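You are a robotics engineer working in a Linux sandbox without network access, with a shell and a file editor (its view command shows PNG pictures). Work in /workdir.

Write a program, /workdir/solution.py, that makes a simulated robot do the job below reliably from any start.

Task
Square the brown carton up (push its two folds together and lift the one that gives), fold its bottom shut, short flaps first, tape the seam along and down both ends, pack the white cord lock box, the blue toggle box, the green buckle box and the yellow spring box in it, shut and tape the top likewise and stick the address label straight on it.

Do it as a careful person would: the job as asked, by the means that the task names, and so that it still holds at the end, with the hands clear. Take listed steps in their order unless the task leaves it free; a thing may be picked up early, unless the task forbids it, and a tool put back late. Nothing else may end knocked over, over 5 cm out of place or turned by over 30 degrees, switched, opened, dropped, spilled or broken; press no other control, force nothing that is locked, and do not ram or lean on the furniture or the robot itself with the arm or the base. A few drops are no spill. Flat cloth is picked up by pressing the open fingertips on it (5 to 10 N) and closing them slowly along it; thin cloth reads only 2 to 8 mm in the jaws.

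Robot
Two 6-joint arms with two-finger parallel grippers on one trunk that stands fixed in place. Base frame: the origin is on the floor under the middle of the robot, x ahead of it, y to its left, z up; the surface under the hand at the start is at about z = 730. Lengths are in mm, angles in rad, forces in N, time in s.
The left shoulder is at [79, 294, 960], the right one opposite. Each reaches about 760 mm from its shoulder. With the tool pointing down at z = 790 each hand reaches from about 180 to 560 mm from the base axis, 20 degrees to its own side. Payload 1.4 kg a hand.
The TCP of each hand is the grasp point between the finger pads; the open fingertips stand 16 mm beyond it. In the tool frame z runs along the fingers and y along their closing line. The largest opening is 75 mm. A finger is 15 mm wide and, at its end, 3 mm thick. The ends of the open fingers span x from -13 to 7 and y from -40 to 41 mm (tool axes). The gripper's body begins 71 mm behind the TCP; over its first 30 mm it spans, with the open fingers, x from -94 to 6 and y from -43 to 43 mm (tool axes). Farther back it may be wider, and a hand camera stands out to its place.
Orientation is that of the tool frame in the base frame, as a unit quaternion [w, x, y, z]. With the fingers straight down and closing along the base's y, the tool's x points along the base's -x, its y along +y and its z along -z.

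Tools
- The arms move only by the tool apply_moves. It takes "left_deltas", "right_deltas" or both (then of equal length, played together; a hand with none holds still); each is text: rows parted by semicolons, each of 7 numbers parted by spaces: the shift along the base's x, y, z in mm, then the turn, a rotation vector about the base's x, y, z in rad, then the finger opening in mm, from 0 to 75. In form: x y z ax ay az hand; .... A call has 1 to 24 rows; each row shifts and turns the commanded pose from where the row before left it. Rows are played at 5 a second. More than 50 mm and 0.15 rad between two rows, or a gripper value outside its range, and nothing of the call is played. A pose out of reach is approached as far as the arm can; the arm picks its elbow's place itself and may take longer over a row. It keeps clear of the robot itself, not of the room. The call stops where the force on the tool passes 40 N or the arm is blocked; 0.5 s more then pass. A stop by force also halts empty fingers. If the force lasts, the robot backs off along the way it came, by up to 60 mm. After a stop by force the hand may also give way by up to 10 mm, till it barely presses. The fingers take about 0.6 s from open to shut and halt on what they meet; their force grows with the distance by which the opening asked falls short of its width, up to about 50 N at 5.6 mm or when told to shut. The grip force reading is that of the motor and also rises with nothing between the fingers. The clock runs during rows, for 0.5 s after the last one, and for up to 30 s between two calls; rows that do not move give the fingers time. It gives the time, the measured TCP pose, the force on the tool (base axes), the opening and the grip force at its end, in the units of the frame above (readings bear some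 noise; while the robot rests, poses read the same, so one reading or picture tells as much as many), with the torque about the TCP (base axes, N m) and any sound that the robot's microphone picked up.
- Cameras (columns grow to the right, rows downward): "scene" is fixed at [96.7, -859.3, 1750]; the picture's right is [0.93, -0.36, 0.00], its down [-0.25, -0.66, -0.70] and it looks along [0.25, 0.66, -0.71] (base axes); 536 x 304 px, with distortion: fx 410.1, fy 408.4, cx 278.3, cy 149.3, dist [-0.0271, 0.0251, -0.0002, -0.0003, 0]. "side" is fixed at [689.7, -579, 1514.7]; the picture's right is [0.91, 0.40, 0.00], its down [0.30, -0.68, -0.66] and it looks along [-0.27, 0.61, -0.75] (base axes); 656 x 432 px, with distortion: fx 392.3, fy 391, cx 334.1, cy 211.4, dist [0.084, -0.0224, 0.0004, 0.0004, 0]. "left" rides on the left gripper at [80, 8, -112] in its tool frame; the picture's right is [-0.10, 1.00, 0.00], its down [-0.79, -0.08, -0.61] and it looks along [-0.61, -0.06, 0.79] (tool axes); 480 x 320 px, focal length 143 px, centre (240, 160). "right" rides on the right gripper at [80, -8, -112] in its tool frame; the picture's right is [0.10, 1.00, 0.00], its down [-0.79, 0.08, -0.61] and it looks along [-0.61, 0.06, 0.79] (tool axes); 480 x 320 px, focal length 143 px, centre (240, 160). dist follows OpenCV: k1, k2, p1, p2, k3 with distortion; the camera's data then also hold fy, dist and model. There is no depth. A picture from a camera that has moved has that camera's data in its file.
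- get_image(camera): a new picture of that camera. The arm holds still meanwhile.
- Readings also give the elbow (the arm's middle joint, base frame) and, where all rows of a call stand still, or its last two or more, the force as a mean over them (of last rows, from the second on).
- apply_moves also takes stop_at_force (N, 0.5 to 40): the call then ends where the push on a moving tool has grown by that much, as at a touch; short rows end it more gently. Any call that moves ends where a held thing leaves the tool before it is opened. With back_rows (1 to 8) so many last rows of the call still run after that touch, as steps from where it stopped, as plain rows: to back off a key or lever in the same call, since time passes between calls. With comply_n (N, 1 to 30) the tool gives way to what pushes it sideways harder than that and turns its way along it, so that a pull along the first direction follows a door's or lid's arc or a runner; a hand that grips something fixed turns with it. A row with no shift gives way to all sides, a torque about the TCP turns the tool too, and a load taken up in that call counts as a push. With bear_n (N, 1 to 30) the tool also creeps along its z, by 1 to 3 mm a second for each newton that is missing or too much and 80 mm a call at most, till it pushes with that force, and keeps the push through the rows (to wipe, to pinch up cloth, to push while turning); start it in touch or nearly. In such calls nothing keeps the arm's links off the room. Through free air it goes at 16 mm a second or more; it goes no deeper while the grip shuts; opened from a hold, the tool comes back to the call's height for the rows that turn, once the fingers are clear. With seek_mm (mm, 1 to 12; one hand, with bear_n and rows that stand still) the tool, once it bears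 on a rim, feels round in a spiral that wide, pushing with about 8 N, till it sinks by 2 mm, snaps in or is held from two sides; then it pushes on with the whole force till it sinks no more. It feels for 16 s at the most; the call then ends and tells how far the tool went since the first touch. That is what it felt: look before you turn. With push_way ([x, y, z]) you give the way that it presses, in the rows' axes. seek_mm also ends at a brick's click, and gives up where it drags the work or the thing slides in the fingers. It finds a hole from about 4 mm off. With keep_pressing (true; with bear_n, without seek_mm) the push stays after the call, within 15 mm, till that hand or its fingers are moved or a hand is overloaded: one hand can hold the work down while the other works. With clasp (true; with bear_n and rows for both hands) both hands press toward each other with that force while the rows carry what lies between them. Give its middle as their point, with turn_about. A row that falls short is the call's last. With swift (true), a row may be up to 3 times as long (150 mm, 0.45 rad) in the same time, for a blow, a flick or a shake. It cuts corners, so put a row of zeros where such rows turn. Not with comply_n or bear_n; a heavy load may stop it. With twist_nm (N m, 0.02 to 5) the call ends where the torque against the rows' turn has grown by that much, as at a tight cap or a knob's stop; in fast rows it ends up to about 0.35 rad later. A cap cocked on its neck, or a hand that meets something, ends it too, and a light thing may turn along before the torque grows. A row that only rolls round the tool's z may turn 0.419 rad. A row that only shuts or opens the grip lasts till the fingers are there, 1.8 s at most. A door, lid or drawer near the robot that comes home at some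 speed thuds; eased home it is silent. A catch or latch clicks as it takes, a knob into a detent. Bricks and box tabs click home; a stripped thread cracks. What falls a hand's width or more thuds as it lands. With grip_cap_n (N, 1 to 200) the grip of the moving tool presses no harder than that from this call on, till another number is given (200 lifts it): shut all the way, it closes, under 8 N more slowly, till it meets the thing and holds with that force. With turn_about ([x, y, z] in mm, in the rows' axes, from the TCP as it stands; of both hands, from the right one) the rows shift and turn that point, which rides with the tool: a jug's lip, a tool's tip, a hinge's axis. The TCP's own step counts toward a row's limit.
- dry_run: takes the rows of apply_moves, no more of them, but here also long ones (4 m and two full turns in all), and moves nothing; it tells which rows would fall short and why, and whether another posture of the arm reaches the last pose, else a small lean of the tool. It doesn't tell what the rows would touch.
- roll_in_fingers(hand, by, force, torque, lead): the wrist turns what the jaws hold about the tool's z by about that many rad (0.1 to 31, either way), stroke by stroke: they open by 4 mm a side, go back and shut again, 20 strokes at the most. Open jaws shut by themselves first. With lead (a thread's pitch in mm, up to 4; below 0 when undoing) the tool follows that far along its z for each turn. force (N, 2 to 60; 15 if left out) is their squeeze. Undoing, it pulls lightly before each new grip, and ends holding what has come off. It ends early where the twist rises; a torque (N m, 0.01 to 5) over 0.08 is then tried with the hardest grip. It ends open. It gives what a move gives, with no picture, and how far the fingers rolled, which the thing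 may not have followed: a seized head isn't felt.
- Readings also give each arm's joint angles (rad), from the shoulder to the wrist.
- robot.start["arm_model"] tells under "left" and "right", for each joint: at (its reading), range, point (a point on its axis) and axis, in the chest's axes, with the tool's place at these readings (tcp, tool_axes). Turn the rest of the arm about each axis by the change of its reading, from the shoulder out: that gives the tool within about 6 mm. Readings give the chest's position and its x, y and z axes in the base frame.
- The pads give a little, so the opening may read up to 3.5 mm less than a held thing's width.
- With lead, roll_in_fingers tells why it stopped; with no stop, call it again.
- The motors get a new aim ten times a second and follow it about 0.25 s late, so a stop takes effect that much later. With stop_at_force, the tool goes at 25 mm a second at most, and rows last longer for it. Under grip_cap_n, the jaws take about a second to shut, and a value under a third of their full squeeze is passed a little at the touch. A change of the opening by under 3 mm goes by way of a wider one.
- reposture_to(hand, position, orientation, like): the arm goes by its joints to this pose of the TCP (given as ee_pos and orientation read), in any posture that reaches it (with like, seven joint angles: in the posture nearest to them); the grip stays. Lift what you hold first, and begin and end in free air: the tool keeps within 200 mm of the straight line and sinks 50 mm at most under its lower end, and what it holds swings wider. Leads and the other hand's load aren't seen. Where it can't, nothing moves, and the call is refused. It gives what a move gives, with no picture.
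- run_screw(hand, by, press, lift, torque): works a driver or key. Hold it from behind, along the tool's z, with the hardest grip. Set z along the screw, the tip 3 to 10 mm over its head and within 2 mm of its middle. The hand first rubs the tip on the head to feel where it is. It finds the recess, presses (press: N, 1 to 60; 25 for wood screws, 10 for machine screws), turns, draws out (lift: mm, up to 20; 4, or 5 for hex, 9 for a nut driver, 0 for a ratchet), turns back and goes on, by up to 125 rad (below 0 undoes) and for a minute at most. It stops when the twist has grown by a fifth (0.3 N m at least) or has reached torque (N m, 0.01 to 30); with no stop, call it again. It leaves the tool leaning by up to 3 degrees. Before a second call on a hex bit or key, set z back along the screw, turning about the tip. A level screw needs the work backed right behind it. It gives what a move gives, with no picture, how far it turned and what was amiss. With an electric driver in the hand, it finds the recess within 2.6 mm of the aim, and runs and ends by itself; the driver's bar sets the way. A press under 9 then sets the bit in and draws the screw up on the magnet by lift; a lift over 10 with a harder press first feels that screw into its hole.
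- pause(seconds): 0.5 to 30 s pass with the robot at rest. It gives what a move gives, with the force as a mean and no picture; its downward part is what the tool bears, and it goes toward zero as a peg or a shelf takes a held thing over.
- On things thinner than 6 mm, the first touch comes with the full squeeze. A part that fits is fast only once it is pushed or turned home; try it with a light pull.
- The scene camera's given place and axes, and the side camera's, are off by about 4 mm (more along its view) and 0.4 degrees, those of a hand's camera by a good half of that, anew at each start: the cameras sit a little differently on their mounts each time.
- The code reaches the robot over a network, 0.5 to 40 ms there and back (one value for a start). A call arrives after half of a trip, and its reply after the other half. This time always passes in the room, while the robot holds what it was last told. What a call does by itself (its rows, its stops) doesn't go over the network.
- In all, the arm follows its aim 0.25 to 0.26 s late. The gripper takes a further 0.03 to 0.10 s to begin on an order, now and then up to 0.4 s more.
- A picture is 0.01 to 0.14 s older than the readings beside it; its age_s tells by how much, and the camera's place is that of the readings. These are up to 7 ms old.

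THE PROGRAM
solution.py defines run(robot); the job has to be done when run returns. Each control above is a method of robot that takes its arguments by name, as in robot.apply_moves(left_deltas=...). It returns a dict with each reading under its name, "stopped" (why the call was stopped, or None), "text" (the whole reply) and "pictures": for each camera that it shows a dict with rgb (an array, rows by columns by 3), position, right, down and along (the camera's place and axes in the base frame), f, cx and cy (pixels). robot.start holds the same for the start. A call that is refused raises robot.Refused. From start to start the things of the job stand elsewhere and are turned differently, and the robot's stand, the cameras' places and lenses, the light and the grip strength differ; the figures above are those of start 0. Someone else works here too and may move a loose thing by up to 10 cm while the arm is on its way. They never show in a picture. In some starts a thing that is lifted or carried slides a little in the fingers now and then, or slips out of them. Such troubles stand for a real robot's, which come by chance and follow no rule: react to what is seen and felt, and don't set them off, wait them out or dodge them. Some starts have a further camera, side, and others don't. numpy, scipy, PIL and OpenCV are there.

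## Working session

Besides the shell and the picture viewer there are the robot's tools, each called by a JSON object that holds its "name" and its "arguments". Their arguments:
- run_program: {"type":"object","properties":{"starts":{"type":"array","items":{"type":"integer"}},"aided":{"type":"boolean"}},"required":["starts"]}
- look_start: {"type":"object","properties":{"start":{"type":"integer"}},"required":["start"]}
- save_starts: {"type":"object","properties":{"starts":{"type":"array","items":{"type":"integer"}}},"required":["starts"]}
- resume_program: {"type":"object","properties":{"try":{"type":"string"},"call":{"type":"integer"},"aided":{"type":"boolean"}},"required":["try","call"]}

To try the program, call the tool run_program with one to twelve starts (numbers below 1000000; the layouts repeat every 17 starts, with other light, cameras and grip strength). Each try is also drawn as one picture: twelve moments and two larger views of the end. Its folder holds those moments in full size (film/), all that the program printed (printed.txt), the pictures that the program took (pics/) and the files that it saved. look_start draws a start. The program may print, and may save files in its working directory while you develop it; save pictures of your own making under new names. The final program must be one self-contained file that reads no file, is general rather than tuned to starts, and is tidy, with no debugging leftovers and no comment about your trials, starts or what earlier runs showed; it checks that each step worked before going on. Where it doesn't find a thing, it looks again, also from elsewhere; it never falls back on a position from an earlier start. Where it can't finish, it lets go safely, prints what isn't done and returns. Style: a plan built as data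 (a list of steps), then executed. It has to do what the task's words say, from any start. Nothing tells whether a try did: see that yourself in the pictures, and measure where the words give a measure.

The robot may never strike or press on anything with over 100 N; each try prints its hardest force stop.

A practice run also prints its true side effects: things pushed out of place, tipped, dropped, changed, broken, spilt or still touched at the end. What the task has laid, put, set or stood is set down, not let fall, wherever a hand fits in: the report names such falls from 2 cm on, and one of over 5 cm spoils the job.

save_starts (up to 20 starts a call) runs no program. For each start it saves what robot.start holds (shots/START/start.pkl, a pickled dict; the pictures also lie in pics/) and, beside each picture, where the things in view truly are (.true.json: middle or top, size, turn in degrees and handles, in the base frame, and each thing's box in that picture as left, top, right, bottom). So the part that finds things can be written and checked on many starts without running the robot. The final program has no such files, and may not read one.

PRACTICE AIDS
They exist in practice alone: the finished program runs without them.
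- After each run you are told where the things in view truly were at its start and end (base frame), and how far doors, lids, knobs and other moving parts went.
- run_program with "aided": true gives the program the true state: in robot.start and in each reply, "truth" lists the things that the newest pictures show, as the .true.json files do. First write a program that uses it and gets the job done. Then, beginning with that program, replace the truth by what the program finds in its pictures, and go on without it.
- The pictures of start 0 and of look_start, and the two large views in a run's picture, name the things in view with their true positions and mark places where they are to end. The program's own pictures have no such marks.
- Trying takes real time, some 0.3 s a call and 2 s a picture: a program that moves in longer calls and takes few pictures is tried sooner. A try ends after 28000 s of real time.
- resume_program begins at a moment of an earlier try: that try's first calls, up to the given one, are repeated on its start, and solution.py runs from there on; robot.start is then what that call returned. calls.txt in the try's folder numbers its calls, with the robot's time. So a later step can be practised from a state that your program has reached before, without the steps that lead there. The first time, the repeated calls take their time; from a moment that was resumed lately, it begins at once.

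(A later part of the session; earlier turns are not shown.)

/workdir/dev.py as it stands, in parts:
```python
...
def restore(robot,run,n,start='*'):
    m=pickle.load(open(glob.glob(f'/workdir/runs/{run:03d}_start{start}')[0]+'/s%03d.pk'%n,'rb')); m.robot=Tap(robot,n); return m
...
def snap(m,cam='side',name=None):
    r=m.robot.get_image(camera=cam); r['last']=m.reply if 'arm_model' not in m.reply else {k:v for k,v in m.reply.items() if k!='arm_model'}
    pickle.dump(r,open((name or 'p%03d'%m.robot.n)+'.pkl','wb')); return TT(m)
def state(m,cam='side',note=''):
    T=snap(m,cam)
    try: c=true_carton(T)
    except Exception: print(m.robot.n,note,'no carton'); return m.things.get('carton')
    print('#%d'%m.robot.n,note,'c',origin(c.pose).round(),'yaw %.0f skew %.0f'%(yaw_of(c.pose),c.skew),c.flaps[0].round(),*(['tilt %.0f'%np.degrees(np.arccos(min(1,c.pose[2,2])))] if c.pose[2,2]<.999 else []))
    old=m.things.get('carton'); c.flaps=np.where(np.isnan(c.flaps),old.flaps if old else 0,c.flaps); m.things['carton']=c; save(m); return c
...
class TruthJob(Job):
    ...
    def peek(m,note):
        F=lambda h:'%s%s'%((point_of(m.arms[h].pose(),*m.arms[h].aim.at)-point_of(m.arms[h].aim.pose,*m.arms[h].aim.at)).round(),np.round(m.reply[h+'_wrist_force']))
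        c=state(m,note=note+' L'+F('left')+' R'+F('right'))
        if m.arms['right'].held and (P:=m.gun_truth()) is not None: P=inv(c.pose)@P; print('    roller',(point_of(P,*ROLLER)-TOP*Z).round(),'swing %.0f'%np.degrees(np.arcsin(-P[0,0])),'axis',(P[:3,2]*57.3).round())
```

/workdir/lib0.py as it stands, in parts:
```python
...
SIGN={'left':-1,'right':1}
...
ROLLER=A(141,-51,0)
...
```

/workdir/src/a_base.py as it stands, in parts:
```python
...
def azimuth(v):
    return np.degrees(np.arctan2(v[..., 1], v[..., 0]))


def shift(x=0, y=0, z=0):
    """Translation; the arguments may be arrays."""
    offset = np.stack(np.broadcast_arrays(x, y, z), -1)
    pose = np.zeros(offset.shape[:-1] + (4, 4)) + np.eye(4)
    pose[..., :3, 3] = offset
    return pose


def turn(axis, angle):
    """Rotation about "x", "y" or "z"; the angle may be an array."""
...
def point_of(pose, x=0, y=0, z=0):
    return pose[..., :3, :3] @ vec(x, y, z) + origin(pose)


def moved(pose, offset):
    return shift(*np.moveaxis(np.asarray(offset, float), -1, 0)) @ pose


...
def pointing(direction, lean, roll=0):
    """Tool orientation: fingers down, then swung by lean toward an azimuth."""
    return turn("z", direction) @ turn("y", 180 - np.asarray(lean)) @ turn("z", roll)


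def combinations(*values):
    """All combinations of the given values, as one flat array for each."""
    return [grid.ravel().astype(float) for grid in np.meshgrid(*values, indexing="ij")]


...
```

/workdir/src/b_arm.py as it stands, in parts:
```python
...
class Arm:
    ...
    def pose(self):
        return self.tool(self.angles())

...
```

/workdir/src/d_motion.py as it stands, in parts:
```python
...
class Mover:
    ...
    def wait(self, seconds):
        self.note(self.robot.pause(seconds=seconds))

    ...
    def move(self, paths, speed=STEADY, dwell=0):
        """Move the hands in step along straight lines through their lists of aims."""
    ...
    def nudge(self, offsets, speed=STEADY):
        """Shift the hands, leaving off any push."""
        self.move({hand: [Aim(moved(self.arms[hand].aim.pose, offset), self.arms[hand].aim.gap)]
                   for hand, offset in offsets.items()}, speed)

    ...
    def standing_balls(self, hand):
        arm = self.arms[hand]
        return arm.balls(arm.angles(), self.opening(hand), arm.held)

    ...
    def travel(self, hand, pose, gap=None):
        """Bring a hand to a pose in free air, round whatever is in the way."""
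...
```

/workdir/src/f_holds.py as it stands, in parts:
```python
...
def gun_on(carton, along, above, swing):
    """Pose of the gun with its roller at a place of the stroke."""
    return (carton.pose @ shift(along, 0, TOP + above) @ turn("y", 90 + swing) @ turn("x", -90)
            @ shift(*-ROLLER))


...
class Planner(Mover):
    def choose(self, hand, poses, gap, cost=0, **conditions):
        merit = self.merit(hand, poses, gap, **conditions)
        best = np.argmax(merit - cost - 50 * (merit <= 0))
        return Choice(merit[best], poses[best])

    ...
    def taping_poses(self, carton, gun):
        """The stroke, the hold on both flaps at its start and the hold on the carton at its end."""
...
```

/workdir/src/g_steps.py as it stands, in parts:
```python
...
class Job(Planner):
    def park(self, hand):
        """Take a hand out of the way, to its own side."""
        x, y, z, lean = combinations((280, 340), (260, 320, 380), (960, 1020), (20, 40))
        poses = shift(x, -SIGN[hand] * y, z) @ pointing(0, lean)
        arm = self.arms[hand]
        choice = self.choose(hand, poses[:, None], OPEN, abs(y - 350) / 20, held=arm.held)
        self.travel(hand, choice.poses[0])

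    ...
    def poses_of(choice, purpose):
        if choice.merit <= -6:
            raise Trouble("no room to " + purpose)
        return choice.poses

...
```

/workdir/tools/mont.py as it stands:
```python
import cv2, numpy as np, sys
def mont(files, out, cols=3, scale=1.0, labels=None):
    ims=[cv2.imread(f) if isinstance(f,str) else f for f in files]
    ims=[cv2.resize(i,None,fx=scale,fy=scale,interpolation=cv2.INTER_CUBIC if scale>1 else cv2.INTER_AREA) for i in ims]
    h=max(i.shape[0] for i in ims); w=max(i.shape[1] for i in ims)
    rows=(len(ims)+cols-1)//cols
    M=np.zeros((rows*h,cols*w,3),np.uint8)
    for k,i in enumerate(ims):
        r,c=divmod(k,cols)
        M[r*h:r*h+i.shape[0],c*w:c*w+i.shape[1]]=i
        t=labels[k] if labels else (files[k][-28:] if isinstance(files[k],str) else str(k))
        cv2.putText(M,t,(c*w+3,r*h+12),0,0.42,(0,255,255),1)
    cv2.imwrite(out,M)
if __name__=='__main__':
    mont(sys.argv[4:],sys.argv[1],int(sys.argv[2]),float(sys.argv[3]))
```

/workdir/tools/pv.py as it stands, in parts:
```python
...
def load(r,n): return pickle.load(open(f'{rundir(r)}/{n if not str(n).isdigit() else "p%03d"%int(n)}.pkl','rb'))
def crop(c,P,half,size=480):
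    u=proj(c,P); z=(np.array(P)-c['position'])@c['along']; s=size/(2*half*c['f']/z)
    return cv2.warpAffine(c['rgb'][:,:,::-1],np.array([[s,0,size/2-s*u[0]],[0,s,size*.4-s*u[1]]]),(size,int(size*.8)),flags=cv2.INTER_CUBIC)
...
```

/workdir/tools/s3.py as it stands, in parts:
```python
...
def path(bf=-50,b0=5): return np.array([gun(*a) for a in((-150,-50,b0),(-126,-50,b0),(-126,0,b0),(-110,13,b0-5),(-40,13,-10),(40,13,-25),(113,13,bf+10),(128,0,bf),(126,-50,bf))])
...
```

```bash
cd /workdir && cat >> dev.py <<'E'
def look_from(m,hand,target,az,el,dist,name):
    """camera at target + dist*dir(az,el), tool z roughly at the target"""
    cam=vec(79.5,-7.8*SIGN[hand],-112.2)
    a,e,r,off,d=combinations(az,el,range(0,360,20),(-10,10,25,40),dist)
    D=np.c_[cos(e)*cos(a),cos(e)*sin(a),sin(e)]
    P=shift(*(target+d[:,None]*D).T)@pointing(a+180,90-e,r)@turn('y',off)@shift(*-cam)
    ch=m.choose(hand,P[:,None],OPEN,d/10,beside=m.standing_balls(OTHER[hand]))
    if ch.merit<0: print('no look',name,ch.merit); return
    m.travel(hand,ch.poses[0],OPEN); m.wait(.5); snap(m,hand,name)
E
cat > solution.py <<'E'
import sys; sys.path.insert(0,'/workdir')
from dev import *
def run(robot):
    m=restore(robot,54,165); c=m.things['carton']; al=c.pose[:3,0]
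    m.nudge({'right':0*Z,'left':0*Z}); m.nudge({'right':25*al+20*Z,'left':50*Z}); m.nudge({'right':80*Z})
    m.park('left')
    R=m.arms['right']
    m.travel('right',gun_on(c,-60,90,0)@inv(R.held.pose))
    look_from(m,'left',point_of(c.pose,END,0,20),(120,134,150),(10,20,30,40),(180,220),'far')
    G=R.pose()@R.held.pose
    a=azimuth(G[:3,2]); print(a,G)
    for k,(aa,e) in enumerate(((a+180,0),(a+180+25,0),(a+270,0),(a+180,25))):
        try: look_from(m,'left',point_of(G,125,-35,0),(aa-3,aa,aa+3),(e,e+3),(150,170,190),'g%d'%k)
        except Trouble as t: print(t)
    state(m)
E
```

```text
(no output)
```

{"name": "resume_program", "arguments": {"try": "054_start4", "call": 165, "aided": true}}

```text
start 4: the program ran to its end; ended at 350 s after 20 calls; force stops 0; side effects: pk gun is still touched; picture: runs/055_start4/film.png
truly, at the start (base frame, mm): white cord lock box middle [525.0, 378.0, 748.0], turned 149.0 degrees; brown carton inside top [408.0, 23.0, 808.0], turned -90.0 degrees; blue toggle box middle [325.0, 371.0, 748.0], turned -108.0 degrees; green buckle box middle [616.0, 167.0, 748.0], turned -173.0 degrees; yellow spring box middle [493.0, 209.0, 748.0], turned 143.0 degrees; address label middle [643.0, -357.0, 805.0], turned -90.0 degrees; brown carton back bottom flap middle [364.0, -127.0, 741.0], turned to 0.0 degrees (shut 90.0, open 0.0); brown carton left bottom flap middle [368.0, 58.0, 738.0], turned to 0.0 degrees (shut 90.0, open 0.0); brown carton front bottom flap middle [364.0, 23.0, 732.0], turned to 0.0 degrees (shut 90.0, open 0.0); brown carton right bottom flap middle [368.0, -162.0, 734.0], turned to -0.0 degrees (shut 90.0, open 0.0); brown carton left wall middle [448.0, 58.0, 738.0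], turned to 2.0 degrees (shut 90.0, open 0.0); brown carton back wall middle [448.0, -127.0, 741.0], turned to 178.0 degrees (shut 90.0, open 0.0); brown carton right wall middle [448.0, -162.0, 734.0], turned to 2.0 degrees (shut 90.0, open 0.0); brown carton left top flap middle [528.0, 58.0, 738.0], turned to 0.0 degrees (shut 90.0, open 0.0); brown carton front top flap middle [532.0, 23.0, 732.0], turned to 0.0 degrees (shut 90.0, open 0.0); brown carton back top flap middle [532.0, -127.0, 741.0], turned to 0.0 degrees (shut 90.0, open 0.0)
truly, at the end (base frame, mm): brown carton middle [374.0, -95.0, 851.0], turned -46.0 degrees; white cord lock box middle [525.0, 378.0, 748.0], turned 149.0 degrees; brown carton inside top [429.0, -41.0, 891.0], turned -46.0 degrees; blue toggle box middle [325.0, 371.0, 748.0], turned -108.0 degrees; green buckle box middle [616.0, 167.0, 748.0], turned -173.0 degrees; yellow spring box middle [491.0, 217.0, 748.0], turned 145.0 degrees; address label middle [643.0, -357.0, 805.0], turned -90.0 degrees; red tape gun middle [512.0, -121.0, 1129.0], turned 35.0 degrees; brown carton front bottom flap middle [401.0, -68.0, 897.0], turned to 90.4 degrees (shut 90.0, open 0.0); brown carton back bottom flap middle [461.0, -19.0, 897.0], turned to 90.5 degrees (shut 90.0, open 0.0); brown carton right bottom flap middle [484.0, -96.0, 887.0], turned to 100.0 degrees (shut 90.0, open 0.0); brown carton left bottom flap middle [378.0, 8.0, 888.0], turned to 98.1 degrees (shut 90.0, open 0.0); brown carton right wall middle [509.0, -124.0, 851.0], turned to 87.4 degrees (shut 90.0, open 0.0); brown carton back wall middle [488.0, 8.0, 851.0], turned to 92.6 degrees (shut 90.0, open 0.0); brown carton left wall middle [353.0, 36.0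, 851.0], turned to 87.4 degrees (shut 90.0, open 0.0); brown carton front top flap middle [374.0, -95.0, 768.0], turned to -0.0 degrees (shut 90.0, open 0.0)
truly, parts that move: brown carton back bottom flap turns from 90 (shut) to 0 (open) degrees: 0 at the start, -1.4 to 90.6 on the way, 90.5 at the end; brown carton left bottom flap turns from 90 (shut) to 0 (open) degrees: 0 at the start, 0 to 161.5 on the way, 98.1 at the end; brown carton front bottom flap turns from 90 (shut) to 0 (open) degrees: 0 at the start, -1.5 to 90.5 on the way, 90.4 at the end; brown carton right bottom flap turns from 90 (shut) to 0 (open) degrees: -0 at the start, -0 to 164.8 on the way, 100 at the end; brown carton left wall turns from 90 (shut) to 0 (open) degrees: 2 at the start, 2 to 101.1 on the way, 87.4 at the end; brown carton back wall turns from 90 (shut) to 0 (open) degrees: 178 at the start, 79 to 178 on the way, 92.6 at the end; brown carton right wall turns from 90 (shut) to 0 (open) degrees: 2 at the start, 2 to 101.1 on the way, 87.4 at the end; brown carton left top flap turns from 90 (shut) to 0 (open) degrees: 0 at the start, 0 to 1 on the way, 0.9 at the end
-135.36112140362795 [[   0.     0.7   -0.7  507.3]
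 [   0.    -0.7   -0.7 -122. ]
 [  -1.     0.    -0.  1127.2]
 [   0.     0.     0.     1. ]]
no look g3 -102.32939525183245
#185  c [431. -44. 851.] yaw 134 skew 3 [ 98.  90. 100.  90.]
```

```bash
cd /workdir && cat > tools/t1.py <<'E'
import sys; sys.path[:0]=['/workdir','/workdir/tools']
from pv import *; from ray import big
ims=[big(load(55,n)['pictures']['left'],1.5) for n in ('far','g0','g1','g2')]
mont(ims,'v/m.png',2)
print([t for t in load(55,'g0')['truth'] if 'gun' in t['name']])
E
python tools/t1.py
```

```text
[{'name': 'red tape gun', 'centre': [512.0, -121.0, 1127.0], 'size': [307.0, 125.0, 58.0], 'yaw': 35.0, 'tilt': 94, 'foot_top_z': [971.0, 1283.0], 'handles': [[494.0, -112.0, 1220.0]]}]
```

View /workdir/v/m.png

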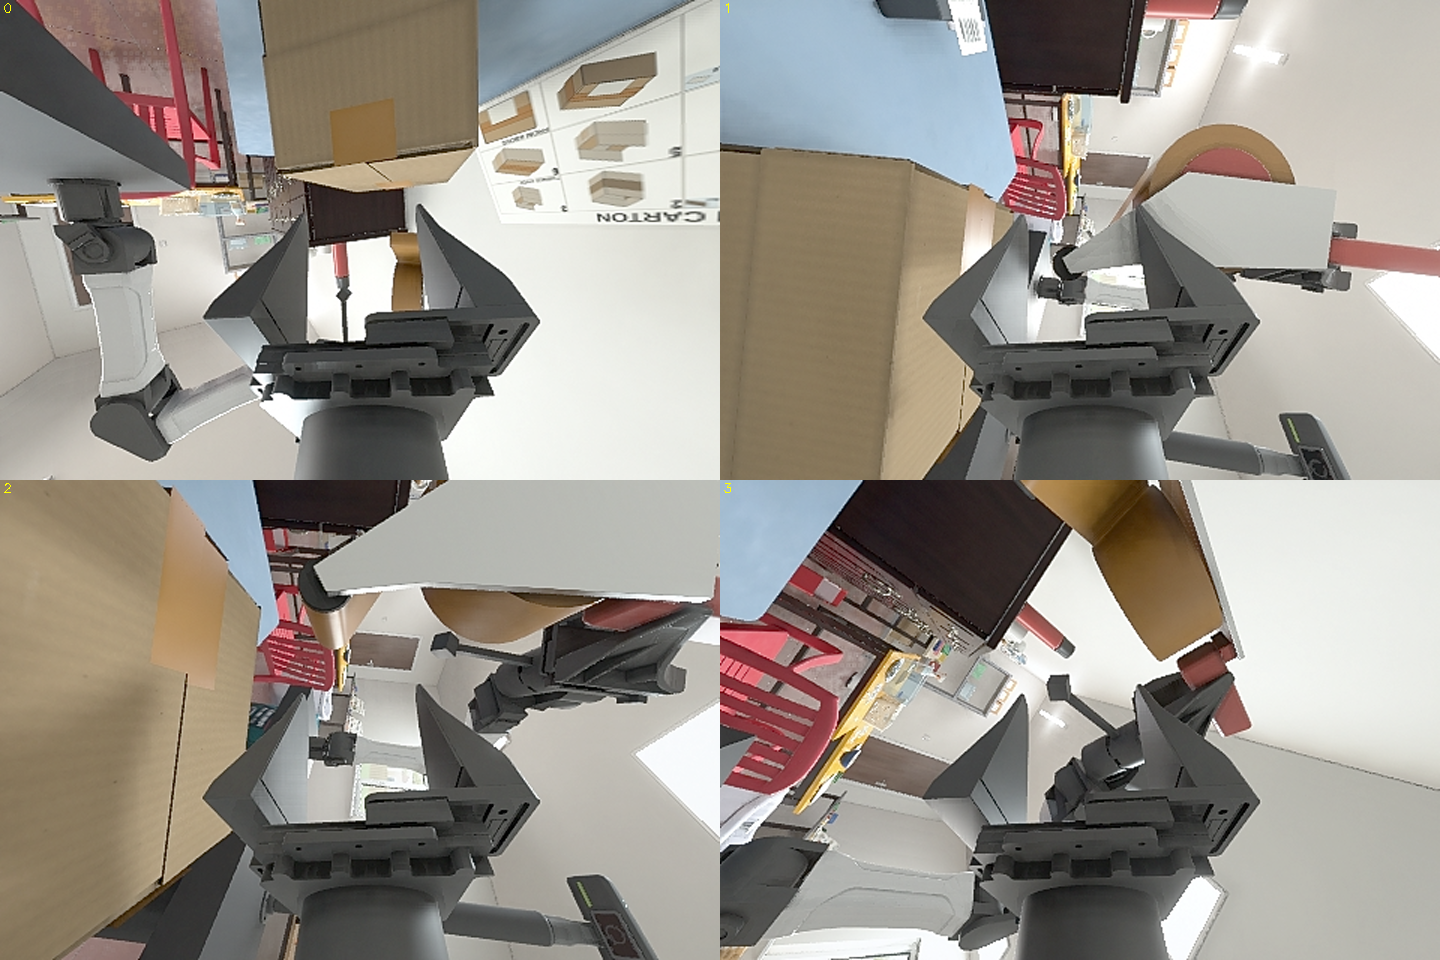

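```bash
cd /workdir && cat > tools/t1.py <<'E'
import sys; sys.path[:0]=['/workdir','/workdir/tools']
from pv import *; from ray import big
ims=[crop(load(55,185)['pictures']['side'],[431,-44,880],170,640), big(load(55,'far')['pictures']['left'],4,1)[100:612,650:1290]]
mont(ims,'v/m.png',2)
E
python tools/t1.py
```

```text
(no output)
```

View /workdir/v/m.png

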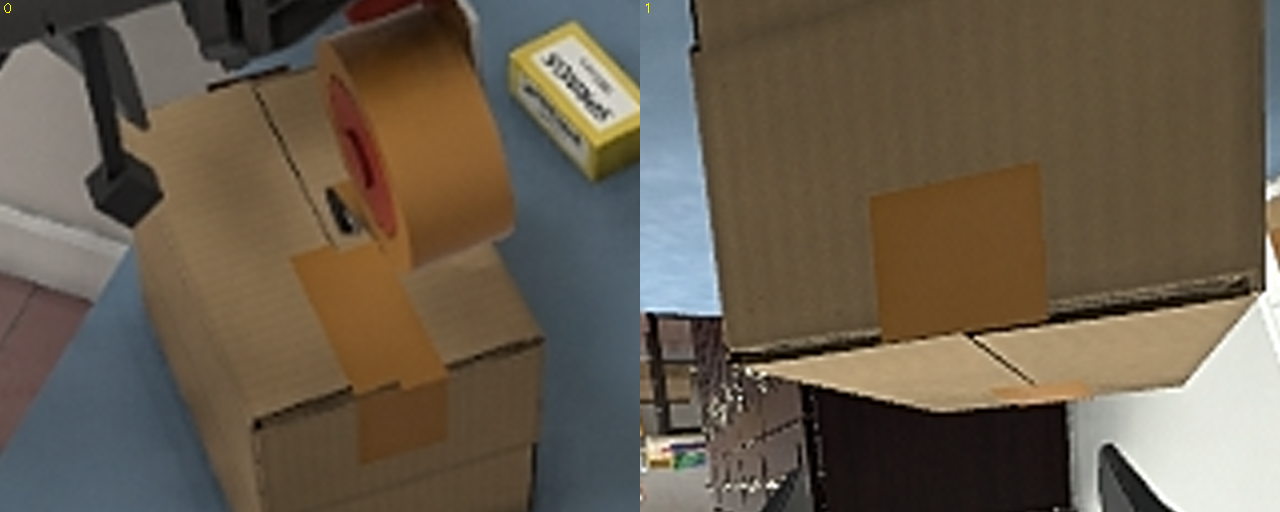

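```bash
cd /workdir && ls runs/055_start4/film runs/054_start4/film; sed -n '140,175p' runs/055_start4/calls.txt | cut -c1-150; python - <<'E'
import sys,glob; sys.path[:0]=['/workdir/tools']
from mont import *
f=sorted(glob.glob('runs/055_start4/film/*'))
print([cv2.imread(x).shape for x in f])
E
```

```text
runs/054_start4/film:
00_68s.png
01_83s.png
02_108s.png
03_124s.png
04_147s.png
05_164s.png
06_184s.png
07_205s.png
08_230s.png
09_257s.png
10_285s.png
11_311s.png

runs/055_start4/film:
00_68s.png
01_83s.png
02_108s.png
03_124s.png
04_147s.png
05_164s.png
06_205s.png
07_230s.png
08_257s.png
09_285s.png
10_317s.png
11_350s.png
140 270.7 s get_image
141 272.9 s apply_moves
142 272.9 s get_image
143 273.8 s apply_moves
144 273.8 s get_image
145 276.1 s apply_moves
146 276.1 s get_image
147 277.2 s apply_moves
148 277.2 s get_image
149 281.0 s apply_moves
150 281.0 s get_image
151 285.3 s apply_moves
152 290.6 s apply_moves
153 291.4 s apply_moves
154 295.1 s apply_moves
155 300.4 s apply_moves
156 304.4 s apply_moves
157 304.4 s get_image
158 305.5 s apply_moves
159 305.5 s get_image
160 308.7 s apply_moves
161 308.7 s get_image
162 309.6 s apply_moves
163 309.6 s get_image
164 311.5 s apply_moves
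165 311.5 s get_image
166 313.9 s apply_moves
167 315.2 s apply_moves
168 316.9 s apply_moves
169 322.4 s apply_moves
170 327.7 s apply_moves
171 328.8 s apply_moves
172 332.2 s apply_moves
173 333.2 s pause
174 333.2 s get_image
175 338.8 s apply_moves
[(400, 640, 3), (400, 640, 3), (400, 640, 3), (400, 640, 3), (400, 640, 3), (400, 640, 3), (400, 640, 3), (400, 640, 3), (400, 640, 3), (400, 640, 3), (400, 640, 3), (400, 640, 3)]
```

View /workdir/runs/055_start4/film.png

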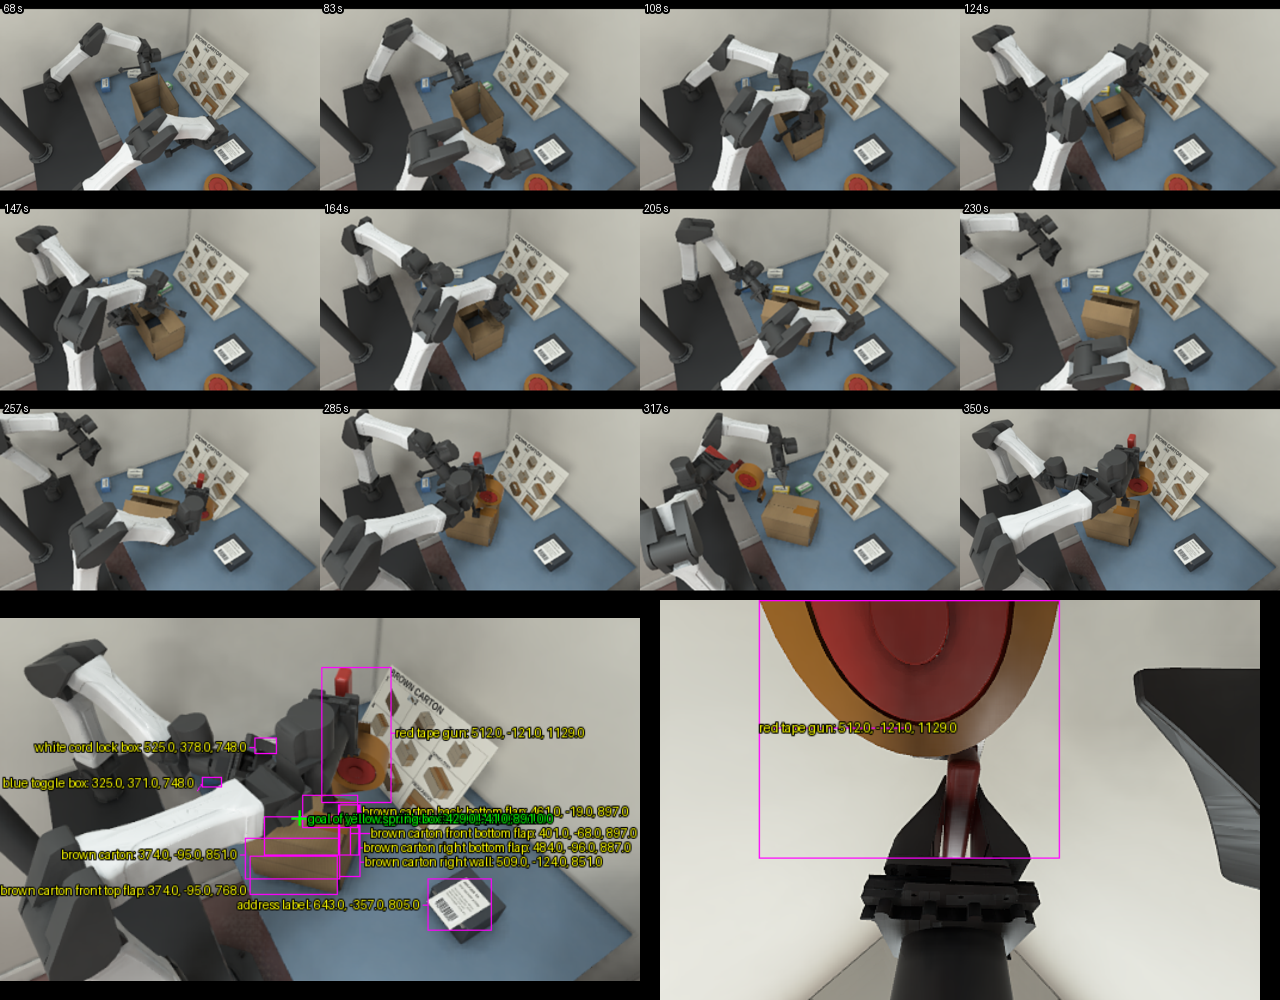

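```bash
cd /workdir && cat > solution.py <<'E'
import sys; sys.path.insert(0,'/workdir')
from dev import *
def run(robot):
    m=restore(robot,54,165); c=m.things['carton']; al=c.pose[:3,0]
    m.peek('0'); m.wait(2); m.peek('1')
    m.nudge({'right':0*Z}); m.peek('2'); m.nudge({'right':25*al+20*Z}); m.peek('3');  m.nudge({'right':80*Z}); m.peek('4')
    m.nudge({'left':0*Z}); m.nudge({'left':50*Z}); m.peek('5')
E
```

```text
(no output)
```

{"name": "resume_program", "arguments": {"try": "054_start4", "call": 165, "aided": true}}

```text
start 4: the program crashed; ended at 319 s after 10 calls; force stops 0; side effects: pk carton back bottom is still touched; pk gun is still touched; picture: runs/056_start4/film.png
truly, at the start (base frame, mm): white cord lock box middle [525.0, 378.0, 748.0], turned 149.0 degrees; brown carton inside top [408.0, 23.0, 808.0], turned -90.0 degrees; blue toggle box middle [325.0, 371.0, 748.0], turned -108.0 degrees; green buckle box middle [616.0, 167.0, 748.0], turned -173.0 degrees; yellow spring box middle [493.0, 209.0, 748.0], turned 143.0 degrees; address label middle [643.0, -357.0, 805.0], turned -90.0 degrees; brown carton back bottom flap middle [364.0, -127.0, 741.0], turned to 0.0 degrees (shut 90.0, open 0.0); brown carton left bottom flap middle [368.0, 58.0, 738.0], turned to 0.0 degrees (shut 90.0, open 0.0); brown carton front bottom flap middle [364.0, 23.0, 732.0], turned to 0.0 degrees (shut 90.0, open 0.0); brown carton right bottom flap middle [368.0, -162.0, 734.0], turned to -0.0 degrees (shut 90.0, open 0.0); brown carton left wall middle [448.0, 58.0, 738.0], turned to 2.0 degrees (shut 90.0, open 0.0); brown carton back wall middle [448.0, -127.0, 741.0], turned to 178.0 degrees (shut 90.0,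 open 0.0); brown carton right wall middle [448.0, -162.0, 734.0], turned to 2.0 degrees (shut 90.0, open 0.0); brown carton left top flap middle [528.0, 58.0, 738.0], turned to 0.0 degrees (shut 90.0, open 0.0); brown carton front top flap middle [532.0, 23.0, 732.0], turned to 0.0 degrees (shut 90.0, open 0.0); brown carton back top flap middle [532.0, -127.0, 741.0], turned to 0.0 degrees (shut 90.0, open 0.0)
truly, at the end (base frame, mm): brown carton middle [374.0, -95.0, 851.0], turned -46.0 degrees; white cord lock box middle [525.0, 378.0, 748.0], turned 149.0 degrees; brown carton inside top [429.0, -41.0, 891.0], turned -46.0 degrees; blue toggle box middle [325.0, 371.0, 748.0], turned -108.0 degrees; green buckle box middle [616.0, 167.0, 748.0], turned -173.0 degrees; yellow spring box middle [491.0, 217.0, 748.0], turned 145.0 degrees; address label middle [643.0, -357.0, 805.0], turned -90.0 degrees; brown carton back bottom flap middle [461.0, -19.0, 897.0], turned to 90.6 degrees (shut 90.0, open 0.0); brown carton left bottom flap middle [378.0, 8.0, 888.0], turned to 98.1 degrees (shut 90.0, open 0.0); red tape gun middle [291.0, 105.0, 1085.0], turned -39.0 degrees; brown carton back wall middle [488.0, 8.0, 851.0], turned to 92.6 degrees (shut 90.0, open 0.0); brown carton left wall middle [353.0, 36.0, 851.0], turned to 87.4 degrees (shut 90.0, open 0.0); brown carton front bottom flap middle [401.0, -68.0, 897.0], turned to 90.4 degrees (shut 90.0, open 0.0); brown carton right bottom flap middle [484.0, -96.0, 887.0], turned to 100.0 degrees (shut 90.0, open 0.0); brown carton right wall middle [510.0, -123.0, 851.0], turned to 87.4 degrees (shut 90.0, open 0.0); brown carton front top flap middle [374.0, -95.0, 768.0], turned to -0.2 degrees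 (shut 90.0, open 0.0)
truly, parts that move: brown carton back bottom flap turns from 90 (shut) to 0 (open) degrees: 0 at the start, 0 to 90.6 on the way, 90.6 at the end; brown carton left bottom flap turns from 90 (shut) to 0 (open) degrees: 0 at the start, 0 to 98.1 on the way, 98.1 at the end; brown carton front bottom flap turns from 90 (shut) to 0 (open) degrees: 0 at the start, 0 to 90.4 on the way, 90.4 at the end; brown carton right bottom flap turns from 90 (shut) to 0 (open) degrees: -0 at the start, -0 to 100 on the way, 100 at the end; brown carton left wall turns from 90 (shut) to 0 (open) degrees: 2 at the start, 2 to 87.4 on the way, 87.4 at the end; brown carton back wall turns from 90 (shut) to 0 (open) degrees: 178 at the start, 92.6 to 178 on the way, 92.6 at the end; brown carton right wall turns from 90 (shut) to 0 (open) degrees: 2 at the start, 2 to 87.4 on the way, 87.4 at the end; brown carton left top flap turns from 90 (shut) to 0 (open) degrees: 0 at the start, 0 to 0 on the way, 0 at the end
#166 0 L[-0.  1. -3.][ 0. -0. 21.] R[ 7.  7. 22.][-4.  2.  2.] c [431. -44. 851.] yaw 134 skew 3 [ 98.  90. 100.  91.]
    roller [127. -23. -28.] swing 41 axis [-2. 57. -7.]
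#168 1 L[-1. -0. -3.][-1. -1. 21.] R[ 7.  9. 21.][-4.  2.  1.] c [431. -44. 851.] yaw 134 skew 3 [ 98.  90. 100.  91.]
    roller [126. -23. -27.] swing 42 axis [-2. 57. -7.]
#170 2 L[-1. -0. -3.][-0.  0. 21.] R[ 0.  0. 23.][-2. -1. -0.] c [431. -44. 851.] yaw 134 skew 3 [ 98.  90. 100.  91.]
    roller [126. -23. -27.] swing 42 axis [-2. 57. -7.]
#172 3 L[-1. -0. -3.][-1. -1. 21.] R[ 2. -2.  7.][-0. -0. -5.] c [431. -44. 851.] yaw 134 skew 3 [ 98.  90. 100.  91.]
    roller [147. -15. -24.] swing 42 axis [-2. 57. -4.]
#174 4 L[-1. -0. -3.][ 0. -1. 21.] R[ 1.  0. -2.][ 0.  0. -4.] c [431. -44. 851.] yaw 134 skew 3 [ 98.  90. 100.  91.]
    roller [148. -14.  47.] swing 42 axis [-3. 57. -3.]
  !! 175 left hand out of reach, approached as far as the arm can: row 1 (row 1: the arm would meet the other arm; short by 14.0 mm and 0.052 rad)
Traceback (most recent call last):
  File "solution.py", line 7, in run
    m.nudge({'left':0*Z}); m.nudge({'left':50*Z}); m.peek('5')
    ~~~~~~~^^^^^^^^^^^^^^
  File "/workdir/src/d_motion.py", line 119, in nudge
    self.move({hand: [Aim(moved(self.arms[hand].aim.pose, offset), self.arms[hand].aim.gap)]
    ~~~~~~~~~^^^^^^^^^^^^^^^^^^^^^^^^^^^^^^^^^^^^^^^^^^^^^^^^^^^^^^^^^^^^^^^^^^^^^^^^^^^^^^^
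  File "/workdir/src/d_motion.py", line 95, in move
    self.send({hand: rows + rows[-1:] * dwell for hand, rows in commands.items()})
    ~~~~~~~~~^^^^^^^^^^^^^^^^^^^^^^^^^^^^^^^^^^^^^^^^^^^^^^^^^^^^^^^^^^^^^^^^^^^^^
  File "/workdir/src/d_motion.py", line 76, in send
    raise Trouble(f"the arm stopped ({self.reply['stopped'] or 'out of reach'})")
core.Trouble: the arm stopped (out of reach)
```

```bash
cd /workdir && python tools/pv.py 56 3 360 200 431,-44,880
```

```text
(no output)
```

View /workdir/v/m.png

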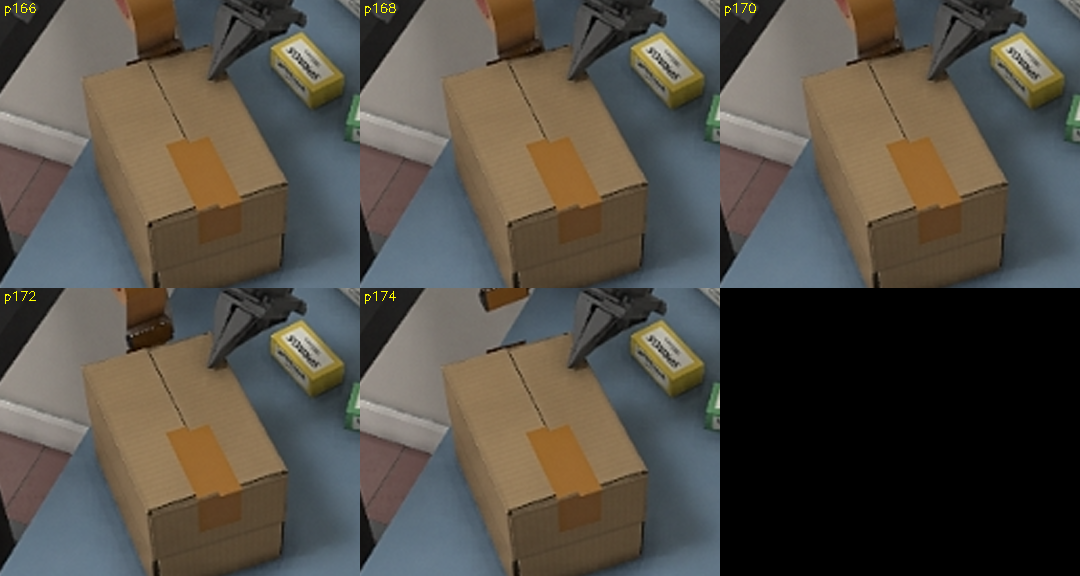

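```bash
cd /workdir && cat > solution.py <<'E'
import sys; sys.path.insert(0,'/workdir')
from dev import *
def run(robot):
    m=self=restore(robot,54,150); carton=m.things['carton']; along=carton.pose[:3,0]; right=m.arms['right']
    _, straddle, pin = (self.poses_of(choice, "tape the seam") for choice in self.taping_poses(carton, right.held))
    def roll(u,w,swing, push=(0, 0)):
        return Aim(gun_on(carton, u, w, swing) @ inv(right.held.pose), 0, push[0] * along + push[1] * Z, point_of(right.held.pose, *ROLLER))
    m.peek('0')
    self.move({"left": [Aim(straddle[1], OPEN), Aim(straddle[0], OPEN)]}, SLOW); m.peek('1')
    self.travel("left", pin[0], 0)
    self.move({"left": [Aim(pin[1]), Aim(pin[1], 0, -20 * Z)]}, SLOW); m.peek('2')
    for s in (.25,.5,.75,1):
        self.move({'right':[roll(-35+137*s,12.5,5+31*s,(1,-6+s))]},6); m.peek('r')
E
```

```text
(no output)
```

{"name": "resume_program", "arguments": {"try": "054_start4", "call": 150, "aided": true}}

```text
start 4: the program ran to its end; ended at 306 s after 15 calls; force stops 0; side effects: pk carton back bottom is still touched; pk gun is still touched; picture: runs/057_start4/film.png
truly, at the start (base frame, mm): white cord lock box middle [525.0, 378.0, 748.0], turned 149.0 degrees; brown carton inside top [408.0, 23.0, 808.0], turned -90.0 degrees; blue toggle box middle [325.0, 371.0, 748.0], turned -108.0 degrees; green buckle box middle [616.0, 167.0, 748.0], turned -173.0 degrees; yellow spring box middle [493.0, 209.0, 748.0], turned 143.0 degrees; address label middle [643.0, -357.0, 805.0], turned -90.0 degrees; brown carton back bottom flap middle [364.0, -127.0, 741.0], turned to 0.0 degrees (shut 90.0, open 0.0); brown carton left bottom flap middle [368.0, 58.0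, 738.0], turned to 0.0 degrees (shut 90.0, open 0.0); brown carton front bottom flap middle [364.0, 23.0, 732.0], turned to 0.0 degrees (shut 90.0, open 0.0); brown carton right bottom flap middle [368.0, -162.0, 734.0], turned to -0.0 degrees (shut 90.0, open 0.0); brown carton left wall middle [448.0, 58.0, 738.0], turned to 2.0 degrees (shut 90.0, open 0.0); brown carton back wall middle [448.0, -127.0, 741.0], turned to 178.0 degrees (shut 90.0, open 0.0); brown carton right wall middle [448.0, -162.0, 734.0], turned to 2.0 degrees (shut 90.0, open 0.0); brown carton left top flap middle [528.0, 58.0, 738.0], turned to 0.0 degrees (shut 90.0, open 0.0); brown carton front top flap middle [532.0, 23.0, 732.0], turned to 0.0 degrees (shut 90.0, open 0.0); brown carton back top flap middle [532.0, -127.0, 741.0], turned to 0.0 degrees (shut 90.0, open 0.0)
truly, at the end (base frame, mm): brown carton middle [374.0, -95.0, 851.0], turned -46.0 degrees; white cord lock box middle [525.0, 378.0, 748.0], turned 149.0 degrees; brown carton inside top [428.0, -42.0, 891.0], turned -46.0 degrees; blue toggle box middle [325.0, 371.0, 748.0], turned -108.0 degrees; green buckle box middle [616.0, 167.0, 748.0], turned -173.0 degrees; yellow spring box middle [491.0, 217.0, 748.0], turned 145.0 degrees; address label middle [643.0, -357.0, 805.0], turned -90.0 degrees; brown carton back bottom flap middle [461.0, -19.0, 897.0], turned to 90.6 degrees (shut 90.0, open 0.0); brown carton left bottom flap middle [378.0, 8.0, 888.0], turned to 98.1 degrees (shut 90.0, open 0.0); red tape gun middle [330.0, 59.0, 1055.0], turned -44.0 degrees; brown carton back wall middle [488.0, 7.0, 851.0], turned to 92.6 degrees (shut 90.0, open 0.0); brown carton left wall middle [353.0, 36.0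, 851.0], turned to 87.4 degrees (shut 90.0, open 0.0); brown carton front bottom flap middle [401.0, -69.0, 897.0], turned to 90.5 degrees (shut 90.0, open 0.0); brown carton right bottom flap middle [484.0, -96.0, 887.0], turned to 100.0 degrees (shut 90.0, open 0.0); brown carton left top flap middle [353.0, 36.0, 771.0], turned to 0.9 degrees (shut 90.0, open 0.0); brown carton right wall middle [509.0, -124.0, 851.0], turned to 87.4 degrees (shut 90.0, open 0.0)
truly, parts that move: brown carton back bottom flap turns from 90 (shut) to 0 (open) degrees: 0 at the start, -1.4 to 90.6 on the way, 90.6 at the end; brown carton left bottom flap turns from 90 (shut) to 0 (open) degrees: 0 at the start, 0 to 161.5 on the way, 98.1 at the end; brown carton front bottom flap turns from 90 (shut) to 0 (open) degrees: 0 at the start, -1.5 to 90.5 on the way, 90.5 at the end; brown carton right bottom flap turns from 90 (shut) to 0 (open) degrees: -0 at the start, -0 to 164.8 on the way, 100 at the end; brown carton left wall turns from 90 (shut) to 0 (open) degrees: 2 at the start, 2 to 101.1 on the way, 87.4 at the end; brown carton back wall turns from 90 (shut) to 0 (open) degrees: 178 at the start, 79 to 178 on the way, 92.6 at the end; brown carton right wall turns from 90 (shut) to 0 (open) degrees: 2 at the start, 2 to 101.1 on the way, 87.4 at the end; brown carton left top flap turns from 90 (shut) to 0 (open) degrees: 0 at the start, 0 to 1 on the way, 0.9 at the end
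#151 0 L[-6.  2. -7.][-1. -1. 25.] R[-2.  2.  1.][ 2. -0.  3.] c [431. -44. 851.] yaw 134 skew 3 [ 98.  90. 100.  91.]
    roller [-34.   1.  11.] swing 5 axis [-0. 57. -0.]
#153 1 L[-1. -1. -1.][-0.  0. -2.] R[-2.  2.  0.][ 1. -0.  2.] c [431. -44. 851.] yaw 134 skew 3 [ 98.  90. 100.  90.]
    roller [-34.   1.  11.] swing 5 axis [-0. 57. -0.]
  !! 156 heard: rip
#157 2 L[-1. -0. -3.][-1. -0. 20.] R[-3.  3.  1.][2. 0. 2.] c [431. -44. 851.] yaw 134 skew 3 [ 98.  90. 100.  90.]
    roller [-33.   1.  11.] swing 5 axis [-0. 57. -0.]
  !! 158 heard: rip
#159 r L[-1. -0. -3.][-1. -1. 20.] R[-3.  2.  0.][1. 0. 2.] c [431. -44. 851.] yaw 134 skew 3 [ 98.  90. 100.  90.]
    roller [ 1.  1. 12.] swing 12 axis [-1. 57. -0.]
  !! 160 heard: rip, rip
#161 r L[-1. -0. -3.][-2. -1. 21.] R[-5.  6.  0.][2. 1. 1.] c [431. -44. 851.] yaw 134 skew 3 [ 98.  90. 100.  90.]
    roller [38.  1. 11.] swing 20 axis [-1. 57. -0.]
  !! 162 heard: rip, rip
#163 r L[-1. -0. -3.][-0. -2. 20.] R[-2.  3. -2.][ 1. -1.  1.] c [431. -44. 851.] yaw 134 skew 3 [ 98.  90. 100.  91.]
    roller [68. -2. 12.] swing 28 axis [-1. 57. -1.]
  !! 164 heard: rip, rip
#165 r L[-1. -0. -3.][ 0. -1. 20.] R[-2.  6. -1.][-1. -1.  2.] c [431. -44. 851.] yaw 134 skew 3 [ 98.  90. 100.  91.]
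    roller [104.  -2.  12.] swing 35 axis [ 0. 57. -1.]
```

```bash
cd /workdir && python tools/pv.py 57 4 300 200 431,-44,880
```

```text
(no output)
```

View /workdir/v/m.png

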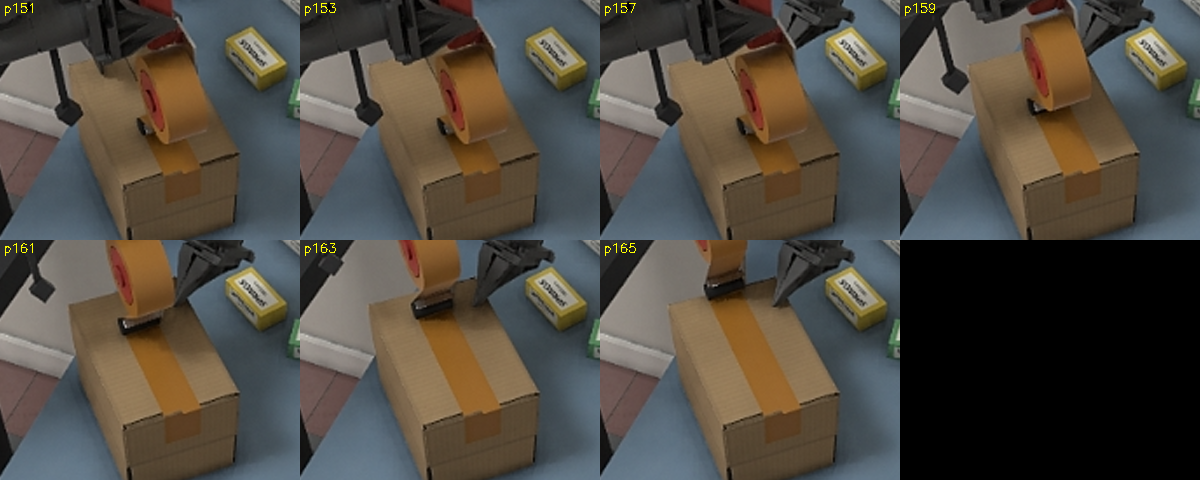

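```bash
cd /workdir && diff <(cut -c1-60 runs/054_start4/calls.txt) <(cut -c1-60 runs/055_start4/calls.txt) | head -20; cat > solution.py <<'E'
import sys; sys.path.insert(0,'/workdir')
from dev import *
def run(robot):
    m=self=restore(robot,54,157); carton=m.things['carton']; along=carton.pose[:3,0]; right=m.arms['right']
    m.peek('0')
E
```

```text
147,151c147,151
< 147 277.3 s apply_moves
< 148 277.3 s get_image
< 149 280.9 s apply_moves
< 150 280.9 s get_image
< 151 285.2 s apply_moves
---
> 147 277.2 s apply_moves
> 148 277.2 s get_image
> 149 281.0 s apply_moves
> 150 281.0 s get_image
> 151 285.3 s apply_moves
153,165c153,185
< 153 291.2 s apply_moves
< 154 295.0 s apply_moves
< 155 300.3 s apply_moves
< 156 304.2 s apply_moves
< 157 304.2 s get_image
< 158 305.3 s apply_moves
< 159 305.3 s get_image
```

{"name": "resume_program", "arguments": {"try": "054_start4", "call": 157, "aided": true}}

```text
start 4: the program ran to its end; ended at 304 s after 1 calls; force stops 0; side effects: pk carton back bottom is still touched; pk gun is still touched; picture: runs/058_start4/film.png
truly, at the start (base frame, mm): white cord lock box middle [525.0, 378.0, 748.0], turned 149.0 degrees; brown carton inside top [408.0, 23.0, 808.0], turned -90.0 degrees; blue toggle box middle [325.0, 371.0, 748.0], turned -108.0 degrees; green buckle box middle [616.0, 167.0, 748.0], turned -173.0 degrees; yellow spring box middle [493.0, 209.0, 748.0], turned 143.0 degrees; address label middle [643.0, -357.0, 805.0], turned -90.0 degrees; brown carton back bottom flap middle [364.0, -127.0, 741.0], turned to 0.0 degrees (shut 90.0, open 0.0); brown carton left bottom flap middle [368.0, 58.0, 738.0], turned to 0.0 degrees (shut 90.0, open 0.0); brown carton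 front bottom flap middle [364.0, 23.0, 732.0], turned to 0.0 degrees (shut 90.0, open 0.0); brown carton right bottom flap middle [368.0, -162.0, 734.0], turned to -0.0 degrees (shut 90.0, open 0.0); brown carton left wall middle [448.0, 58.0, 738.0], turned to 2.0 degrees (shut 90.0, open 0.0); brown carton back wall middle [448.0, -127.0, 741.0], turned to 178.0 degrees (shut 90.0, open 0.0); brown carton right wall middle [448.0, -162.0, 734.0], turned to 2.0 degrees (shut 90.0, open 0.0); brown carton left top flap middle [528.0, 58.0, 738.0], turned to 0.0 degrees (shut 90.0, open 0.0); brown carton front top flap middle [532.0, 23.0, 732.0], turned to 0.0 degrees (shut 90.0, open 0.0); brown carton back top flap middle [532.0, -127.0, 741.0], turned to 0.0 degrees (shut 90.0, open 0.0)
truly, at the end (base frame, mm): brown carton middle [374.0, -95.0, 851.0], turned -46.0 degrees; white cord lock box middle [525.0, 378.0, 748.0], turned 149.0 degrees; brown carton inside top [428.0, -42.0, 891.0], turned -46.0 degrees; blue toggle box middle [325.0, 371.0, 748.0], turned -108.0 degrees; green buckle box middle [616.0, 167.0, 748.0], turned -173.0 degrees; yellow spring box middle [491.0, 217.0, 748.0], turned 145.0 degrees; address label middle [643.0, -357.0, 805.0], turned -90.0 degrees; brown carton back bottom flap middle [461.0, -19.0, 897.0], turned to 90.6 degrees (shut 90.0, open 0.0); brown carton left bottom flap middle [378.0, 8.0, 888.0], turned to 98.1 degrees (shut 90.0, open 0.0); red tape gun middle [331.0, 60.0, 1055.0], turned -44.0 degrees; brown carton back wall middle [488.0, 7.0, 851.0], turned to 92.6 degrees (shut 90.0, open 0.0); brown carton left wall middle [353.0, 36.0, 851.0], turned to 87.4 degrees (shut 90.0, open 0.0); brown carton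 front bottom flap middle [401.0, -69.0, 897.0], turned to 90.5 degrees (shut 90.0, open 0.0); brown carton right bottom flap middle [484.0, -96.0, 887.0], turned to 100.0 degrees (shut 90.0, open 0.0); brown carton back top flap middle [487.0, 7.0, 768.0], turned to 1.1 degrees (shut 90.0, open 0.0); brown carton left top flap middle [353.0, 36.0, 771.0], turned to 0.9 degrees (shut 90.0, open 0.0)
truly, parts that move: brown carton back bottom flap turns from 90 (shut) to 0 (open) degrees: 0 at the start, 0 to 90.6 on the way, 90.6 at the end; brown carton left bottom flap turns from 90 (shut) to 0 (open) degrees: 0 at the start, 0 to 98.1 on the way, 98.1 at the end; brown carton front bottom flap turns from 90 (shut) to 0 (open) degrees: 0 at the start, 0 to 90.5 on the way, 90.5 at the end; brown carton right bottom flap turns from 90 (shut) to 0 (open) degrees: -0 at the start, -0 to 100 on the way, 100 at the end; brown carton left wall turns from 90 (shut) to 0 (open) degrees: 2 at the start, 2 to 87.4 on the way, 87.4 at the end; brown carton back wall turns from 90 (shut) to 0 (open) degrees: 178 at the start, 92.6 to 178 on the way, 92.6 at the end; brown carton right wall turns from 90 (shut) to 0 (open) degrees: 2 at the start, 2 to 87.4 on the way, 87.4 at the end; brown carton left top flap turns from 90 (shut) to 0 (open) degrees: 0 at the start, 0 to 0.9 on the way, 0.9 at the end
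#158 0 L[-1. -0. -3.][-1. -0. 21.] R[-1.  6. -1.][-1. -1.  0.] c [431. -44. 851.] yaw 134 skew 3 [ 98.  90. 100.  91.]
    roller [104.  -3.  12.] swing 35 axis [-2. 57.  0.]
```

```bash
cd /workdir && cat > solution.py <<'E'
import sys; sys.path.insert(0,'/workdir')
from dev import *
def run(robot):
    m=self=restore(robot,54,157); carton=m.things['carton']; along=carton.pose[:3,0]; right=m.arms['right']
    def roll(place, push=(0, 0), off=(0, 0),side=0):
        u, w, swing = STROKE[place]
        return Aim(moved(gun_on(carton, u + off[0], w + off[1], swing),side*carton.pose[:3,1]) @ inv(right.held.pose), 0, push[0] * along + push[1] * Z, point_of(right.held.pose, *ROLLER))
    for aims in ( [roll("off", (1, 0), (0, 1))],
                     [roll("off", (1, 0), (16, 3)), roll("drop", (0, -1), (3, 16)), roll("drop", (0, -1), (2, 0))],
                     [roll("drop", (-4, -1))], [roll("drop", (-4, -1),(0,-8))],[roll("drop", (-4, -1),(0,-16))],[roll("drop", (-4, -1),(0,-26))],[roll("finish", (-4, -1))],
                     [roll("finish", (-4, -1),side=-30)],[roll("drop", (0, 0),(20,0))]):
        self.move({"right": aims}, 6)
        self.peek("")
E
```

```text
(no output)
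```

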